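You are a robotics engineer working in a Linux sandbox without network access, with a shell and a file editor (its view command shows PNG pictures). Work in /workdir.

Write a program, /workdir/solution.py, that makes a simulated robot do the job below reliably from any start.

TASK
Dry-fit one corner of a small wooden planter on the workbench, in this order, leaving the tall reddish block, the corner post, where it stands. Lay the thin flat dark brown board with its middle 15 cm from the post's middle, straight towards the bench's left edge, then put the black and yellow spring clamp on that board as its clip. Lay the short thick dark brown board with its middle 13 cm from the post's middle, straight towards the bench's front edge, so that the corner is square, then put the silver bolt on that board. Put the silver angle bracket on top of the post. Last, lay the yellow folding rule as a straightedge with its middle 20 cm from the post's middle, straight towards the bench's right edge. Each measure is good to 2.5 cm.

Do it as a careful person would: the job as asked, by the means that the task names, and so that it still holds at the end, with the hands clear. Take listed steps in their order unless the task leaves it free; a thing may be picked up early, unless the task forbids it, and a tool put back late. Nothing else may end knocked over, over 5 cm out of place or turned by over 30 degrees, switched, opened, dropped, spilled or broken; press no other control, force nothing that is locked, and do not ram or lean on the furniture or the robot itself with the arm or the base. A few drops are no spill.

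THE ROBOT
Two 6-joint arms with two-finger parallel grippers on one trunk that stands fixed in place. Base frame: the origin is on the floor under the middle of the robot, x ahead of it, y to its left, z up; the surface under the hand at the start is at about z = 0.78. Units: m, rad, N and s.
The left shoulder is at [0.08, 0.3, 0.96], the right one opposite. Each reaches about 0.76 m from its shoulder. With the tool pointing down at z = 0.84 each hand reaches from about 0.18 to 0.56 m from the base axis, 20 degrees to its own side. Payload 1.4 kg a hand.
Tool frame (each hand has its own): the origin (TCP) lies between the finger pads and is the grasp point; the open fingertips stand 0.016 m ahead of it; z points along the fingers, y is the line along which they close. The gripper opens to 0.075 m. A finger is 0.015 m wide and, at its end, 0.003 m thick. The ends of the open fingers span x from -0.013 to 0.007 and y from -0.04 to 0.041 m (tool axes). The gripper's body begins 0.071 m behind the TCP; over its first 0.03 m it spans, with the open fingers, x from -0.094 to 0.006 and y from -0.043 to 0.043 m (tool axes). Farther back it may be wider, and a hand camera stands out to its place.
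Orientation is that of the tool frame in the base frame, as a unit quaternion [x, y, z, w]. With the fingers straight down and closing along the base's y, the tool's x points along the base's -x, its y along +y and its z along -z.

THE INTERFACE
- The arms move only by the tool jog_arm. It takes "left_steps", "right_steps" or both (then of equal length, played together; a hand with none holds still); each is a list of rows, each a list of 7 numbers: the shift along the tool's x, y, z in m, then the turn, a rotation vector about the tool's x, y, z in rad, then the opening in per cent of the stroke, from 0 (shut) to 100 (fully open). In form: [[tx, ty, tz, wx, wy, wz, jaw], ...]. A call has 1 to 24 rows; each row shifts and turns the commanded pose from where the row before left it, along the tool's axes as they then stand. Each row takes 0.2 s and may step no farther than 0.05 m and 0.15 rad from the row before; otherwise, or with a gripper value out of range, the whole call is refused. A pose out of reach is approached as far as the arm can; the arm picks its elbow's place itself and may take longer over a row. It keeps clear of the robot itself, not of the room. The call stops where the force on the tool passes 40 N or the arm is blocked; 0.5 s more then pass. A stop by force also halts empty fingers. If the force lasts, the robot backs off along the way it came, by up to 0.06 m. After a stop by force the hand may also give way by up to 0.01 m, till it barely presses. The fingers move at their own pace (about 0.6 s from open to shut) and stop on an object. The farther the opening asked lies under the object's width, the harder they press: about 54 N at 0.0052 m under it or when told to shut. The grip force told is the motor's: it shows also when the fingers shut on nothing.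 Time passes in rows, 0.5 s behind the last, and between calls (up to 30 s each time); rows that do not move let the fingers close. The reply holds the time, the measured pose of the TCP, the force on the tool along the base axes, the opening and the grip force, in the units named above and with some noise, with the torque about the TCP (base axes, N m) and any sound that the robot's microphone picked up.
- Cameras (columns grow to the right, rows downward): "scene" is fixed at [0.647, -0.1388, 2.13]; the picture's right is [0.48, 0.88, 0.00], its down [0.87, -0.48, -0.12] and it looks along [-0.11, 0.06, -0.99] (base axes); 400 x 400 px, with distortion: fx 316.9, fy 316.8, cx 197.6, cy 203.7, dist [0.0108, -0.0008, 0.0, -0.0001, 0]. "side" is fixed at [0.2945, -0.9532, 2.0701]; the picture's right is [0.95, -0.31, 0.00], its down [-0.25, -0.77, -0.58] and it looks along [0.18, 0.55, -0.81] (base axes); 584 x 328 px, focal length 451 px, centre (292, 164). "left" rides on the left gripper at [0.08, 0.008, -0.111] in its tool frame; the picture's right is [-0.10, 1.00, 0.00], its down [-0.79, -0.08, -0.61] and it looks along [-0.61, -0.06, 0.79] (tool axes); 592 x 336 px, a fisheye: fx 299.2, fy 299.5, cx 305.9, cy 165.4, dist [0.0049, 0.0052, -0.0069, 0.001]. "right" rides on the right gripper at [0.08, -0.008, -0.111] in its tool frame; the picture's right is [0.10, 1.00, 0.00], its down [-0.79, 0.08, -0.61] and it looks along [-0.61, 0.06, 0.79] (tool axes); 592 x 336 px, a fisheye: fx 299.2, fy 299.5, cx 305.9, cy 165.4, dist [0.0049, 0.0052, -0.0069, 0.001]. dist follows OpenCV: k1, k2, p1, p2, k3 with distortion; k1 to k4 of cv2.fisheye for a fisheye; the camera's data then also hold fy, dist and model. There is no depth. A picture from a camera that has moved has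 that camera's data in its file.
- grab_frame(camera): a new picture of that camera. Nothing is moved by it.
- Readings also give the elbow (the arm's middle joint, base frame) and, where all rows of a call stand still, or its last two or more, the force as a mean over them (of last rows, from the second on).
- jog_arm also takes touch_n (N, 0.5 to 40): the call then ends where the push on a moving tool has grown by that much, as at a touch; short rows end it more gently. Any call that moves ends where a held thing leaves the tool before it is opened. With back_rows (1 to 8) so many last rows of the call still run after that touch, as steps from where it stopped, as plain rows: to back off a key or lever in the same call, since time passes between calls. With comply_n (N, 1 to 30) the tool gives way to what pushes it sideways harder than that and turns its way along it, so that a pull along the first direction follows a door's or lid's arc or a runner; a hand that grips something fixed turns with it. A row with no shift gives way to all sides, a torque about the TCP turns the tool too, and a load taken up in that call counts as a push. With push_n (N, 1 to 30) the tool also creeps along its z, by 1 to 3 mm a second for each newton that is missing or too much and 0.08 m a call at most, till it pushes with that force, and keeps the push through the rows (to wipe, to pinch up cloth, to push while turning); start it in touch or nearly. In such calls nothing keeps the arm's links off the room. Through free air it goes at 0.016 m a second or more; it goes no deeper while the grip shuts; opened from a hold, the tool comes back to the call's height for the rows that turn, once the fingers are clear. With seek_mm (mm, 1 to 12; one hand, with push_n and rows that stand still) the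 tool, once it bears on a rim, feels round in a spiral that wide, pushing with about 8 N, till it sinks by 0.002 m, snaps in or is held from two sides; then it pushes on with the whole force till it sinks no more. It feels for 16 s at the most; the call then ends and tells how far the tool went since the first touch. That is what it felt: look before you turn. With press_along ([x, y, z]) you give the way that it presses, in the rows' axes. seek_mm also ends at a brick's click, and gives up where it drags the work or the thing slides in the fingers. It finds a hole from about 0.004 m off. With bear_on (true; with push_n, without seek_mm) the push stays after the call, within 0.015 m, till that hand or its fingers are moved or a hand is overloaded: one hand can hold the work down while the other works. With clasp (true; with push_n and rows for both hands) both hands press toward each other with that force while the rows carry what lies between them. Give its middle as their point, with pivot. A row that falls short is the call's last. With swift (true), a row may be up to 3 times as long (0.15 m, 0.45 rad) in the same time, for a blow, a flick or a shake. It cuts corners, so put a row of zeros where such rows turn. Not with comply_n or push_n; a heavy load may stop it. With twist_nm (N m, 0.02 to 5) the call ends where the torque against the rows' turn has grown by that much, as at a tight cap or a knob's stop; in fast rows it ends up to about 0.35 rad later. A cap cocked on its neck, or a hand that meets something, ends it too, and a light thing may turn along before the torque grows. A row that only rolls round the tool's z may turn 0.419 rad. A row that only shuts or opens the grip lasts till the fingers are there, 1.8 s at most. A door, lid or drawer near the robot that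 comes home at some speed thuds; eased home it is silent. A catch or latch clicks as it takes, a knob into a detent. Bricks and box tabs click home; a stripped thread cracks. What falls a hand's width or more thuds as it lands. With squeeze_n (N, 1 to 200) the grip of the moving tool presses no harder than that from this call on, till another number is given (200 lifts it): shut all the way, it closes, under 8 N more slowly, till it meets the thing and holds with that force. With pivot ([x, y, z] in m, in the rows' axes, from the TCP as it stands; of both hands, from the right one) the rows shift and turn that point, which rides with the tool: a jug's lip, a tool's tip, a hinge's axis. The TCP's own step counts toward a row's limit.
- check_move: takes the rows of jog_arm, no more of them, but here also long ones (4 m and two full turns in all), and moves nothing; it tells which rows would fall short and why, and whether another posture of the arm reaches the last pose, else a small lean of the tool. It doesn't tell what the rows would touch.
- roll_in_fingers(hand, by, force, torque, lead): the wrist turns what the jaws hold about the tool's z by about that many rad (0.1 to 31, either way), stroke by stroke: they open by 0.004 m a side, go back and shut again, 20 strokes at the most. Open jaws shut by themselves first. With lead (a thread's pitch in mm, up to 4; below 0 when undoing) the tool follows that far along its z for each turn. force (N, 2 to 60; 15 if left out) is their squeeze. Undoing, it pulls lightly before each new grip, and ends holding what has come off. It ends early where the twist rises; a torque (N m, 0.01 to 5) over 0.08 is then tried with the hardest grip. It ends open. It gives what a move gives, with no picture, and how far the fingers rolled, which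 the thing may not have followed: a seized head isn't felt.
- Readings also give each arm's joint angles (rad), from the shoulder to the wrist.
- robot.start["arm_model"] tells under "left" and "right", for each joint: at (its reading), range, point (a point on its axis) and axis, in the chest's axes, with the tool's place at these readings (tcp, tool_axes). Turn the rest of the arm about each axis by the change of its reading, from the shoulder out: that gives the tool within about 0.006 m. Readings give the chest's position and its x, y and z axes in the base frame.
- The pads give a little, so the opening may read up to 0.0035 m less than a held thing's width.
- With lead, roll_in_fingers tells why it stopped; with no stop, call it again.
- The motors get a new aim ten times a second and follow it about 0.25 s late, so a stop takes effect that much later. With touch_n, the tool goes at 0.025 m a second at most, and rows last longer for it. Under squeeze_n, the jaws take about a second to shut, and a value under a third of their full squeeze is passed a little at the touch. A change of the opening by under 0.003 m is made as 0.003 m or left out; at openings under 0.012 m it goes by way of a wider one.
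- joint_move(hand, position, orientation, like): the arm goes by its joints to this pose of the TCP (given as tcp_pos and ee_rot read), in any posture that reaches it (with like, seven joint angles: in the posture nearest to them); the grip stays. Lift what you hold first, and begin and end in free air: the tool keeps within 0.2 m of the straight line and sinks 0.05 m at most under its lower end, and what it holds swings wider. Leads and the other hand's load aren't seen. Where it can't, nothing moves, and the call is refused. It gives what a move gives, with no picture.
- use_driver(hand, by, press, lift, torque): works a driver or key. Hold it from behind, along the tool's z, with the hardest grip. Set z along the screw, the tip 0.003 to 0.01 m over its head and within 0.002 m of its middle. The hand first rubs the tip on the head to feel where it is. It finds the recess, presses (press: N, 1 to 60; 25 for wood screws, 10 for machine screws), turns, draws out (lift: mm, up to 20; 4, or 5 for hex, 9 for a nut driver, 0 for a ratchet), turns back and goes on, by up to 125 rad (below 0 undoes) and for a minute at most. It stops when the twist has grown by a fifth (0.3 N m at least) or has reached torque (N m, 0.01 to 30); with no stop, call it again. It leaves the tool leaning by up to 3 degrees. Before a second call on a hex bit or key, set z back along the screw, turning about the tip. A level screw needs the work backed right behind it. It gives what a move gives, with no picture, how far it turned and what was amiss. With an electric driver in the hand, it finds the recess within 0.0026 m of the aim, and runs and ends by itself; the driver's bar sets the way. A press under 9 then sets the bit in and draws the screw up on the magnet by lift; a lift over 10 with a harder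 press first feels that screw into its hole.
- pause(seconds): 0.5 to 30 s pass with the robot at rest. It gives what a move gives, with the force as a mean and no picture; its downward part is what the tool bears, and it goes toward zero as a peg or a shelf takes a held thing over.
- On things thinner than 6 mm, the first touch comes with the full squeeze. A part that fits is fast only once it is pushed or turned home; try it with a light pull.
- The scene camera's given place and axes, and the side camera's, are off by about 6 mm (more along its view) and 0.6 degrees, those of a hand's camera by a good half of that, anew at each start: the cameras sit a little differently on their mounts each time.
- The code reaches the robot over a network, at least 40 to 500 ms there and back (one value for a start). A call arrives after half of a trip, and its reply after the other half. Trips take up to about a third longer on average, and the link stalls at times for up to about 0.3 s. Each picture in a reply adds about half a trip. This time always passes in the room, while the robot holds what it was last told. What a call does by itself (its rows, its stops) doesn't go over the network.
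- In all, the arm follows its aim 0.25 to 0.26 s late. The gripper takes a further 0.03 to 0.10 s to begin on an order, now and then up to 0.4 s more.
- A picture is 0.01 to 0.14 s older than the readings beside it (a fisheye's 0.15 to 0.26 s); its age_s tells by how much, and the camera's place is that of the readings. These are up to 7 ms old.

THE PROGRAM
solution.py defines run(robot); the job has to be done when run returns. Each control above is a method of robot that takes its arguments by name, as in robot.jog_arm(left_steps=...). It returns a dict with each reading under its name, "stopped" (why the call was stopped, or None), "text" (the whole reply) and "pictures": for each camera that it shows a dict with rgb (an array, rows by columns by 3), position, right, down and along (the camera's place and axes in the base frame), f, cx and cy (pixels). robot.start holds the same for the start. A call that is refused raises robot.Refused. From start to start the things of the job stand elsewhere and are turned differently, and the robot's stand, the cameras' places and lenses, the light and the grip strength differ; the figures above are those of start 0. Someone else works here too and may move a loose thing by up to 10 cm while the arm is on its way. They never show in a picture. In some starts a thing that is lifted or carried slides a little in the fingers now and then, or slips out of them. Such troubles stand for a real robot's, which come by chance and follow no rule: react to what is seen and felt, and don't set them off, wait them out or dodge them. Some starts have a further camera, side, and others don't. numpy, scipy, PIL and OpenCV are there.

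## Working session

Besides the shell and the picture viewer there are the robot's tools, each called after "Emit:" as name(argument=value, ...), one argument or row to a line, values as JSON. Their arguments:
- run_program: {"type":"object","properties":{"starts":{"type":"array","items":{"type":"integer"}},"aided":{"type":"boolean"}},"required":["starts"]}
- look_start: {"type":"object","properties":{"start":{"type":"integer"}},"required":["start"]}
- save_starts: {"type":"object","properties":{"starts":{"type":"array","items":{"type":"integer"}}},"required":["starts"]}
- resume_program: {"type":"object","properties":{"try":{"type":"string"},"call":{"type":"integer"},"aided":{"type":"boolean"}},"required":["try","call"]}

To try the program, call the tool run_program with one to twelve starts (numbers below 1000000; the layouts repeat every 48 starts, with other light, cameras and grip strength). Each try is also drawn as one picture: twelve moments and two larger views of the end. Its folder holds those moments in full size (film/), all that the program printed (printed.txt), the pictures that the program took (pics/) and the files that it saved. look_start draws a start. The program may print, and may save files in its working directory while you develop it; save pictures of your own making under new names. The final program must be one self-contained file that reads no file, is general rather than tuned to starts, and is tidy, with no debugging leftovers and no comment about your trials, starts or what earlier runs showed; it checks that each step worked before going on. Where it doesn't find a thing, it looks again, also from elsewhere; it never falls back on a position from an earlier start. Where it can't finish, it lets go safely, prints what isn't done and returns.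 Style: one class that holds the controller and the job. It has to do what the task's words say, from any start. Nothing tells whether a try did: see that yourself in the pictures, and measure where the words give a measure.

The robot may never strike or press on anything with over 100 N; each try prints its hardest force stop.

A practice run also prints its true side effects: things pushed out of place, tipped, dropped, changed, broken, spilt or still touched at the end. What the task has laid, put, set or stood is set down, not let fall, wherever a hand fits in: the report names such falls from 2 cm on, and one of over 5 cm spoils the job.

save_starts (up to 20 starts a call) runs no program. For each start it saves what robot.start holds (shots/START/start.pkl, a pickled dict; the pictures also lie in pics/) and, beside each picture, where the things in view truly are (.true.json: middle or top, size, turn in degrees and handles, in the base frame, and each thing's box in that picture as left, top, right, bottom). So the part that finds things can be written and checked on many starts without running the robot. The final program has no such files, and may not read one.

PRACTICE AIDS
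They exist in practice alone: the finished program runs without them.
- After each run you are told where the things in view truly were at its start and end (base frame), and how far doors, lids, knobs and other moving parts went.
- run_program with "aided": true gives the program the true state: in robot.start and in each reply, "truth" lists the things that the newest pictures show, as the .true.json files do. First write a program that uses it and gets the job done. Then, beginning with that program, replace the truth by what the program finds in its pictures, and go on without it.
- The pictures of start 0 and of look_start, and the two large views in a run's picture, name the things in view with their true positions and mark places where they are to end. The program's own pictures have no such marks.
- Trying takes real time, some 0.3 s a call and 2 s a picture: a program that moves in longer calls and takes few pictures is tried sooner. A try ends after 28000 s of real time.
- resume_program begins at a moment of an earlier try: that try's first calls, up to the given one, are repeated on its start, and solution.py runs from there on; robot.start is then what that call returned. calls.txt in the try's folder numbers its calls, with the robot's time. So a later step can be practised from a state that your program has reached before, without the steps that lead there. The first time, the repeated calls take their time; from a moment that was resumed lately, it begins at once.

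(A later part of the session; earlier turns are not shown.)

```bash
cd /workdir; ls; ls src dev runs; wc -l src/*
```

```text
__pycache__
dev
pics
runs
shots
solution.py
src
start0
view
dev:
b0.py
b1.py
b2.py
b3.py
b4.py
b5.py
b6.py
b7.py
b8.py
b9.py
build.sh
cam.py
col1.py
collect.py
dbg.py
e1.py
ed.py
explore1.py
explore2.py
explore3.py
fing.py
fit1.py
fp.py
fp2.py
h1.py
h2.py
jl.py
kin.py
kin0.py
lag.py
logger.py
m1.py
montage.py
or1.py
ov1.py
ov2.py
ov3.py
ov4.py
p1.py
p2.py
p3.py
p4.py
p5.py
park.py
r1.py
r3.txt
r7.txt
reg.py
reg_7.pkl
replay.py
rp.py
sc.py
slides.py
t2.py
t3.py
truth.py
v1.py
v10.py
v11.py
v12.py
v2.py
v3.py
v4.py
v5.py
v6.py
v7.py
v8.py
v9.py

runs:
003_start0
004_start22
004_start3
004_start7
005_start0
006_start0
006_start7
006_start8
007_start10
007_start16
007_start17
007_start22
007_start25
007_start3
007_start30
007_start31
007_start33
007_start35
007_start4
007_start9
008_start13
009_start0
009_start8
010_start0
010_start16
010_start27
010_start8
011_start16
011_start27
011_start3
011_start9
012_start3
013_start11
013_start17
013_start24
013_start27
013_start31
013_start9
014_start22
014_start23
014_start25
014_start30
014_start33
014_start35
014_start4
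014_start5

src:
1_head.py
2_shapes.py
3_arm.py
4_cam.py
5_find.py
6_path.py
7_plan.py
8_job.py
  136 src/1_head.py
  234 src/2_shapes.py
  167 src/3_arm.py
  236 src/4_cam.py
  206 src/5_find.py
  110 src/6_path.py
  185 src/7_plan.py
  318 src/8_job.py
 1592 total
```

```bash
cd /workdir; cat src/1_head.py src/2_shapes.py
```

```text
"""Dry-fit one corner of a planter with a two-armed robot.

The overhead camera gives a map of the bench. Every picture of a hand camera is
laid over that map, which tells where the hand truly is and calibrates the arm.
The things are found by fitting their outlines to the pictures, and every move
is planned against their shapes. After each step the bench is measured again.
"""
from contextlib import suppress
from functools import cache
from itertools import combinations, product
from types import SimpleNamespace as Record

import cv2
import numpy as np
from scipy.sparse.csgraph import dijkstra
from scipy.spatial import ConvexHull
from scipy.spatial.transform import Rotation

SIDES = ("left", "right")
JOINTS = [0, 1, 3, 4, 5, 6]
BENCH_Z, BENCH_SIZE = 0.78, np.array([0.69, 1.19])
STROKE, PUSH_TILT = 0.075, np.radians(41)
FINGERS_DOWN = np.diag([-1.0, 1.0, -1.0])

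# How far each joint trails its aim through weight and through friction, and how far its turn moves the hand.
SAG = np.array([0.0, -0.003, -0.0025, -0.0025, 0.0, 0.0])
SLACK = np.array([0.0045, 0.014, 0.0085, 0.0065, 0.0055, 0.005])
LEVERS = np.array([0.55, 0.55, 0.35, 0.25, 0.2, 0.12])

# Sections of a finger from its tip back: tool z, rearmost tool x, thickness.
FINGER = np.array([[0.016, -0.009, 0.003], [0.0, -0.020, 0.005], [-0.012, -0.027, 0.007],
                   [-0.025, -0.035, 0.0105], [-0.04, -0.055, 0.0165], [-0.054, -0.094, 0.023],
                   [-0.068, -0.094, 0.0235]])
FINGER_FRONT, CAMERA_POINTS = 0.006, 8

# The map of the bench: its first cell, the size of a cell and the number of cells.
MAP_ORIGIN, MAP_CELL, MAP_SHAPE = np.array([0.2, -0.66]), 0.002, (400, 680)

# The calibration vector: the overhead camera's error (x, y, turn, scale), then for each
# arm its joints' offsets, its camera's seat and the play of its joints in this posture.
OFFSET = {"left": slice(4, 10), "right": slice(22, 28)}
SEAT = {"left": slice(10, 16), "right": slice(28, 34)}
PLAY = {"left": slice(16, 22), "right": slice(34, 40)}
ARM_SPREAD = [0.022, 0.012, 0.014, 0.055, 0.03, 0.04] + [0.0035] * 3 + [0.006] * 3 + [0.007] * 6
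SPREAD = np.array([0.014, 0.014, 0.004, 0.007] + ARM_SPREAD * 2)

# Colour classes, and the planes of a picture's feature stack that hold them.
WALNUT, CHERRY, YELLOW, BLACK, SILVER = range(5)


def frame(position, rotation=np.eye(3)):
    position, rotation = np.asarray(position, float), np.asarray(rotation, float)
    pose = np.zeros(np.broadcast_shapes(position.shape[:-1], rotation.shape[:-2]) + (4, 4))
    pose[..., :3, :3], pose[..., :3, 3], pose[..., 3, 3] = rotation, position, 1.0
    return pose


def turn(axis, angle):
    angle = np.asarray(angle, float)
    vectors = angle.reshape(-1, 1) * np.asarray(axis, float)
    return Rotation.from_rotvec(vectors).as_matrix().reshape(angle.shape + (3, 3))


def flat_pose(x, y, z, yaw):
    x, y, z, yaw = np.broadcast_arrays(x, y, z, yaw)
    return frame(np.stack([x, y, z], -1), turn([0, 0, 1], yaw))


def tool_axes(yaw, tilt=0.0, lean=0.0):
    """Fingers down, leant along the way they close, tilted ahead, then turned."""
    return turn([0, 0, 1], yaw) @ turn([0, -1, 0], tilt) @ turn([1, 0, 0], lean) @ FINGERS_DOWN


def yaw_of(pose):
    return np.arctan2(pose[..., 1, 0], pose[..., 0, 0])


def inverse(pose):
    rotation = np.swapaxes(pose[..., :3, :3], -1, -2)
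    return frame(-(rotation @ pose[..., :3, 3:])[..., 0], rotation)


def carry(pose, points):
    """Points (n, 3) in the frames of one or many poses."""
    return np.asarray(points) @ np.swapaxes(pose[..., :3, :3], -1, -2) + pose[..., None, :3, 3]


def shifted(pose, shift):
    return frame(pose[..., :3, 3] + shift, pose[..., :3, :3])


def nudged(pose, change):
    return frame(pose[:3, 3] + change[:3], Rotation.from_rotvec(change[3:]).as_matrix() @ pose[:3, :3])


def change_between(first, second):
    rotation = Rotation.from_matrix(second[:3, :3] @ first[:3, :3].T)
    return np.r_[second[:3, 3] - first[:3, 3], rotation.as_rotvec()]


def gap_between(first, second):
    return np.linalg.norm(first[..., :3, 3] - second[..., :3, 3], axis=-1)


def unit(vectors):
    return vectors / (np.linalg.norm(vectors, axis=-1, keepdims=True) + 1e-12)


def ramp(value, zero, one):
    return np.clip((value - zero) / (one - zero), 0.0, 1.0)


def blur(image, sigma, sigma_along=None):
    return cv2.GaussianBlur(image, (0, 0), sigma_along or sigma, sigmaY=sigma)


def sample(image, pixels):
    """An image's values at any array of pixel places, zero outside it."""
    flat = np.asarray(pixels, np.float32).reshape(-1, 2)
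    rows = np.pad(flat, ((0, 512 - len(flat) % 512), (0, 0))).reshape(-1, 512, 2)
    values = cv2.remap(image, rows, None, cv2.INTER_LINEAR).reshape((-1,) + image.shape[2:])
    return values[:len(flat)].reshape(pixels.shape[:-1] + image.shape[2:])


def block(*ranges):
    return np.stack(np.meshgrid(*ranges, indexing="ij"), -1).reshape(-1, len(ranges)).astype(float)


def rod(start, end, half_width, half_height, sides=8):
    """Corners of a level prism between two points."""
    across = unit(np.cross(np.subtract(end, start), [0, 0, 1.0]))
    angles = (np.arange(sides) + (0.5 if sides % 4 == 0 else 0.0)) * 2 * np.pi / sides
    ring = np.outer(np.cos(angles), across) * half_width + np.outer(np.sin(angles), [0, 0, half_height])
    return np.vstack([ring + start, ring + end])


def plank(length, width, height, colour):
    """A model: its coloured convex parts, its grips (a point, the way to close, the width), and its
    marks, which are points that show fine detail, each followed by six plain points round it."""
    spots = np.linspace(-1, 1, 9) * min(length / 2 - 0.014, 0.066)
    grips = [((x, 0, 0), way, span) for x in spots for way, span in (((0, 1, 0), width), ((0, 0, 1), height))]
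    return [(block(*np.outer([length, width, height], [-0.5, 0.5])), colour)], grips, []


def spring_clamp():
    parts = [(block((0.059, 0.078), (-0.0065, 0.0065), (-0.011, 0.011)), YELLOW)]
    for sign in (-1, 1):
        spine = np.c_[[0.066, 0.048, 0.008, -0.026, -0.066], sign * np.array([11, 19, 21, 25.5, 36]) / 1000, np.zeros(5)]
        parts.append((rod((-0.028, 0.0365 * sign, 0), (-0.074, 0.04 * sign, 0), 0.0075, 0.012), YELLOW))
        parts += [(rod(start, end, 0.007, 0.012), BLACK) for start, end in zip(spine, spine[1:])]
    handles = [((-0.045, 0.0355 * sign, 0), (0.14 * sign, 0.99, 0), 0.016) for sign in (-1, 1)]
    return parts, [((0.018, 0, 0), (0, 1, 0), 0.057)] + handles, []


def bolt():
    parts = [(rod((-0.029, 0, 0), (-0.021, 0, 0), 0.0098, 0.0098, 6), SILVER),
             (rod((-0.021, 0, -0.0005), (0.029, 0, -0.003), 0.005, 0.005), SILVER)]
    marks = [[(x, 0, 0), (-0.042, 0, -0.006), (0.042, 0, -0.006), *block((x - 0.006, x + 0.006), (-0.019, 0.019), (-0.006,))]
             for x in np.linspace(-0.024, 0.024, 5)]
    return parts, [((-0.003, 0, -0.0015), (0, 1, 0), 0.01), ((0, 0, -0.002), (1, 0, 0), 0.058)], marks


def angle_bracket():
    parts = [(block((-0.027, 0.03), (-0.02, 0.02), (0, 0.003)), SILVER),
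             (block((-0.03, -0.027), (-0.02, 0.02), (0, 0.06)), SILVER)]
    grips = [((-0.0285, 0, 0.042), (1, 0, 0), 0.003), ((0.012, 0, 0.0015), (0, 0, 1), 0.003),
             ((-0.0285, 0, 0.036), (0, 1, 0), 0.04), ((-0.0285, 0, 0.016), (0, 1, 0), 0.04)]
    ring = 0.007 * np.array([(0, 0)] + [(np.cos(angle), np.sin(angle)) for angle in np.arange(0.5, 6) * np.pi / 3])
    spots = (np.array([(0.024, -0.008), (0.038, 0.008), (0.052, -0.008)])[:, None] + ring).reshape(-1, 2)
    marks = [(along - 0.03, across, 0.002) for along, across in spots] + [(-0.0285, across, along) for along, across in spots]
    return parts, grips, marks


# The directions for which it is worked out what a thing hides of itself.
SIGHT_LINES = unit(block(np.arange(-5.9, 6.2), np.arange(-5.8, 6.3), (2.1, 4.7, 11.3)))

# Each thing's parts and grips, and the rotation vectors of the ways in which it may lie.
AS_IS, ON_SIDE, ON_OTHER_SIDE = (0, 0, 0), (np.pi / 2, 0, 0), (-np.pi / 2, 0, 0)
ON_OTHER_LEG, AS_ROOF = (np.pi / 2 ** 0.5, 0, np.pi / 2 ** 0.5), (0, 3 * np.pi / 4, 0)
MODELS = {
    "thin board": (plank(0.16, 0.06, 0.02, WALNUT), [AS_IS, ON_SIDE]),
    "post": (plank(0.1, 0.08, 0.13, CHERRY), [AS_IS]),
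    "thick board": (plank(0.11, 0.05, 0.04, WALNUT), [AS_IS, ON_SIDE]),
    "rule": (plank(0.233, 0.017, 0.034, YELLOW), [AS_IS, ON_SIDE]),
    "clamp": (spring_clamp(), [AS_IS]),
    "bracket": (angle_bracket(), [AS_IS, ON_OTHER_LEG, ON_SIDE, ON_OTHER_SIDE, AS_ROOF]),
    "bolt": (bolt(), [AS_IS]),
}

# The job in its order. A thing goes on another one, or on the bench at an offset from the
# post (ahead, to the left) with its length along that offset.
STEPS = {"thin board": (0.0, 0.15), "clamp": "thin board", "thick board": (-0.13, 0.0),
         "bolt": "thick board", "bracket": "post", "rule": (0.0, -0.2)}


# The score of a fit that shows a thing beyond doubt in one close view.
PROOF = {**dict.fromkeys(MODELS, 0.38), "bracket": 0.41, "bolt": 0.52}

# The point of a thing that goes over the middle of the one it is put on.
SEATS = {"clamp": (0.0, 0.01), "bolt": (-0.003, 0.0), "bracket": (-0.006, 0.0)}

# Where the left hand goes to look over the bench (the right one mirrored): x, y, z, turn, tilt.
LOOKOUTS = [(0.4, 0.28, 0.97, -0.17, 0.0), (0.47, 0.26, 0.975, -1.66, 0.09),
            (0.41, 0.1, 0.98, 0.96, 0.09), (0.52, 0.18, 0.98, -0.35, 0.42)]


class Setback(Exception):
    """A move didn't go as planned, so the bench has to be looked at again."""


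class PlanterCorner:
    """The controller and the job."""

    def __init__(self, robot):
        self.robot, self.reply = robot, robot.start
        self.random = np.random.default_rng(0)
        self.calibration, self.doubt = np.zeros(len(SPREAD)), np.diag(SPREAD ** 2)
        self.arms = {side: self.build_arm(side) for side in SIDES}
        self.things = {name: Record(name=name, pose=None, shape=None, checked=False, touched=False, upset=False,
                                    fallen=False, moves=0, looks=0, misses=[],
                                    shapes=[self.build_shape(*model, way) for way in ways])
                       for name, (model, ways) in MODELS.items()}
        rows, columns = np.indices(MAP_SHAPE) * MAP_CELL
        self.cells = np.dstack([rows + MAP_ORIGIN[0], columns + MAP_ORIGIN[1], 0 * rows + BENCH_Z])
        self.overhead = self.given_pose(robot.start["pictures"]["scene"])
        self.trunk = self.crate(np.eye(4), (-0.3, -0.37, 0), (0.11, 0.37, 0.93))
        self.bench = self.map = self.scene = None
        self.clutter, self.done = [], set()

    # ------------------------------------------------------------------ shapes

    def build_shape(self, parts, grips, marks, way):
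        """A thing lying one way, with its origin under its middle."""
        rotation = Rotation.from_rotvec(way).as_matrix()
        corners = np.vstack([part for part, _ in parts]) @ rotation.T
        low, high = corners.min(0), corners.max(0)
        move = frame([*-(low + high)[:2] / 2, -low[2]], rotation)
        parts = [(carry(move, part), colour) for part, colour in parts]
        shape = Record(parts=parts, size=high - low, edges=self.edge_samples(parts),
                       boxes=np.array([[part.min(0), part.max(0)] for part, _ in parts]),
                       marks=carry(move, np.reshape(marks, (-1, 7, 3))), period=np.pi if len(parts) == 1 else 2 * np.pi)
        shape.edges_shown = self.unhidden(parts, shape.edges.points, 0.004)
        shape.marks_shown = self.unhidden(parts, shape.marks[:, 0], 0.012)
        shape.skin = np.vstack([shape.edges.points[::2]] + [
            block(*[np.arange(start + 0.008, end - 0.004, 0.014) for start, end in box.T[:2]], box[:1, 2])
            for box in shape.boxes])
        shape.grasps = self.build_grasps(shape, [(carry(move, [point])[0], rotation @ closing, width)
                                                 for point, closing, width in grips])
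        return shape

    @staticmethod
    def edge_samples(parts):
        """Points along the parts' edges, with the faces that meet there."""
        hulls, found = [ConvexHull(part) for part, _ in parts], []
        spacing = np.clip(np.ptp(np.vstack([part for part, _ in parts]), axis=0).max() / 18, 0.003, 0.008)
        for hull, (part, colour) in zip(hulls, parts):
            for face, neighbours in enumerate(hull.neighbors):
                for other in neighbours[neighbours > face]:
                    first, second = hull.equations[[face, other], :3]
                    if first @ second > 0.99:
                        continue
                    start, end = part[np.intersect1d(hull.simplices[face], hull.simplices[other])]
                    length = np.linalg.norm(end - start)
                    count = int(np.ceil(length / spacing))
                    for point in start + np.outer((np.arange(count) + 0.5) / count, end - start):
                        if not any((rest.equations @ [*point, 1]).max() < 0.001 for rest in hulls if rest is not hull):
                            found.append((point, (end - start) / count, first, second, colour))
        return Record(**dict(zip(("points", "steps", "first", "second", "colours"), map(np.array, zip(*found)))))

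    @staticmethod
    def unhidden(parts, points, depth):
        """For each sight line, which of some points the parts cover by less than some depth."""
        shown = True
        for part, _ in parts:
            planes = ConvexHull(part).equations
            rates = (SIGHT_LINES @ planes[:, :3].T)[:, None]
            crossings = -(points @ planes[:, :3].T + planes[:, 3] + 0.0005) / rates
            shown &= np.where(rates > 0, crossings, np.inf).min(2) < np.where(rates < 0, crossings, 0).max(2).clip(depth)
        return shown

    def build_grasps(self, shape, grips):
        """Ways to take a thing, in its own frame: the tool's pose as it closes and once it holds."""
        index, flip, tilt, lean, skew, spare, depth = block(
            range(len(grips)), (0, np.pi), np.radians(np.arange(-24, 61, 6)), np.arange(-4, 5) * 0.15,
            np.arange(-2, 3) * 0.3, (0.034, 0.014), (0.016, 0.006)).T
        points, closing, widths = (np.array(column)[index.astype(int)] for column in zip(*grips))
        openings = np.minimum(widths + spare + 0.02 * np.hypot(skew, lean), STROKE)
        floor = np.clip(0.25 * points[:, 2] - 0.0005, 0.001, 0.004) + 0.0075 * np.abs(np.sin(tilt))
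        room = (points[:, 2] - floor - openings / 2 * np.abs(np.sin(lean))) / np.cos(tilt)
        beyond = np.minimum(depth, room)
        swing = np.abs(skew) * (shape.size[0] / 2 + np.abs(points[:, 0]))
        aligns = (np.abs(lean) < 0.31) & (np.abs(tilt * lean) < 0.065) & (skew * lean == 0)
        aligns &= swing <= 0.045 * (widths < 0.0195)
        aligns |= (widths < 0.005) & (np.hypot(lean, skew) < 0.7)
        costs = (2 * (tilt - 0.1) ** 2 + (np.hypot(*points.T[:2]) / 0.045) ** 2 + 14 * np.abs(lean) + 8 * np.abs(skew)
                 + 1.5 * (spare < 0.02) + 1.5 * (depth < 0.01) + 1.5 * (np.abs(closing[:, 0]) > 0.9))
        yaw = np.arctan2(closing[:, 1], closing[:, 0]) - np.pi / 2 + flip
        poses, holds = (frame(points, axes) @ frame(np.c_[0 * yaw + 0.0015, 0 * yaw, beyond - FINGER[0, 0]])
                        for axes in (tool_axes(yaw + skew, tilt, lean), tool_axes(yaw, tilt)))
        fit = aligns & (np.abs(closing[:, 2]) < 0.1) & (widths < 0.065) & (room > 0.012 * (depth < 0.01))
        poses, holds, widths, openings, costs = (values[fit] for values in (poses, holds, widths, openings, costs))
        hand = carry(poses, self.hand_points(openings))
        free = (hand[..., 2].min(1) > 0) & (self.distance(shape.boxes, hand).min(1) > 0.003)
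        free &= hand[:, -CAMERA_POINTS:, 2].min(1) > 0.008
        ways = np.stack([np.tile([0, 0, 1.0], (len(poses), 1)), unit([0, 0, 0.3] - poses[:, :3, 2])], 1)
        outline = np.array([[shape.boxes[:, 0].min(0), shape.boxes[:, 1].max(0)]])
        lengths = np.full(ways.shape[:2], 0.035)
        for _ in range(8):
            moved = hand[:, None] + (ways * lengths[..., None])[:, :, None]
            lengths += 0.008 * (self.distance(outline, moved).min(2) < 0.016)
        return Record(poses=poses[free], holds=holds[free], exits=(ways * lengths[..., None])[free],
                      widths=widths[free], openings=openings[free], costs=costs[free])

    @staticmethod
    def hand_points(opening):
        """Points on the fingers, the gripper's body and last the camera, in the tool frame."""
        depths = np.array([0.016, 0.008, 0, -0.012, -0.025, -0.04, -0.054, -0.068])
        rears, thicknesses = (np.interp(-depths, -FINGER[:, 0], FINGER[:, column]) for column in (1, 2))
        fingers = np.vstack([block(np.linspace(rear, FINGER_FRONT, int((FINGER_FRONT - rear) / 0.02) + 2),
                                   (-thick, -1e-6, 1e-6, thick), (z,))
                             for z, rear, thick in zip(depths, rears, thicknesses)])
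        points = np.vstack([fingers, block(np.linspace(-0.096, 0.006, 5), np.linspace(-0.043, 0.043, 4), (-0.07, -0.097)),
                            block((0.02, 0.045), (0,), (-0.12,)), block((0.07, 0.1), (-0.022, 0.022), (-0.105, -0.138))])
        outward = np.sign(points) * [0, 0.5, 0] * (np.arange(len(points)) < len(fingers))[:, None]
        return points + np.multiply.outer(opening, outward)

    def arm_spheres(self, arm, joints, opening):
        """Spheres that cover an arm from its elbow on, the wrist's first."""
        tool, places = self.chain(arm, joints)
        wrist = carry(tool, [arm.wrist + [0, 0, 0.045], arm.wrist])
        shares = np.linspace(0, 1, 6)[:, None]
        forearm = places[..., 3:4, :] * (1 - shares) + places[..., 2:3, :] * shares
        hand = carry(tool, self.hand_points(opening))
        radii = np.r_[0.04, 0.05, 0.05, [0.045] * 5, np.zeros(hand.shape[-2])]
        return np.concatenate([wrist, forearm, hand], -2), radii

    @staticmethod
    def distance(boxes, points):
        """How far points lie outside the nearest of some boxes."""
        nearest = np.inf
        for low, high in boxes:
            x, y, z = (np.maximum(low[k] - points[..., k], points[..., k] - high[k]) for k in range(3))
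            outside = np.sqrt(np.maximum(x, 0) ** 2 + np.maximum(y, 0) ** 2 + np.maximum(z, 0) ** 2)
            nearest = np.minimum(nearest, outside + np.minimum(np.maximum(np.maximum(x, y), z), 0))
        return nearest

    def clearance(self, points, bodies, radii=0.0):
        """For each of many sets of points, the gap to the nearest body, up to 6 cm."""
        gaps = np.full(len(points), 0.06)
        low, high = (points - np.reshape(radii, (-1, 1))).min(1), (points + np.reshape(radii, (-1, 1))).max(1)
        for body in bodies:
            corners = carry(body.pose, block(*np.c_[body.shape.boxes[:, 0].min(0), body.shape.boxes[:, 1].max(0)]))
            near = np.maximum(corners.min(0) - high, low - corners.max(0)).max(1) < gaps
            if near.any():
                local = (points[near] - body.pose[:3, 3]) @ body.pose[:3, :3]
                gaps[near] = np.minimum(gaps[near], (self.distance(body.shape.boxes, local) - radii).min(1))
        return gaps

    @staticmethod
    def crate(pose, low, high):
        return Record(name="obstacle", pose=pose, shape=Record(boxes=np.array([[low, high]], float)))

    def bodies(self, *left_out):
        return [thing for thing in self.things.values()
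                if thing.pose is not None and thing.name not in left_out] + self.clutter

    def on_bench(self, points, margin):
        low, high = self.bench
        return ((points[..., :2] > low + margin) & (points[..., :2] < high - margin)).all(-1)
```

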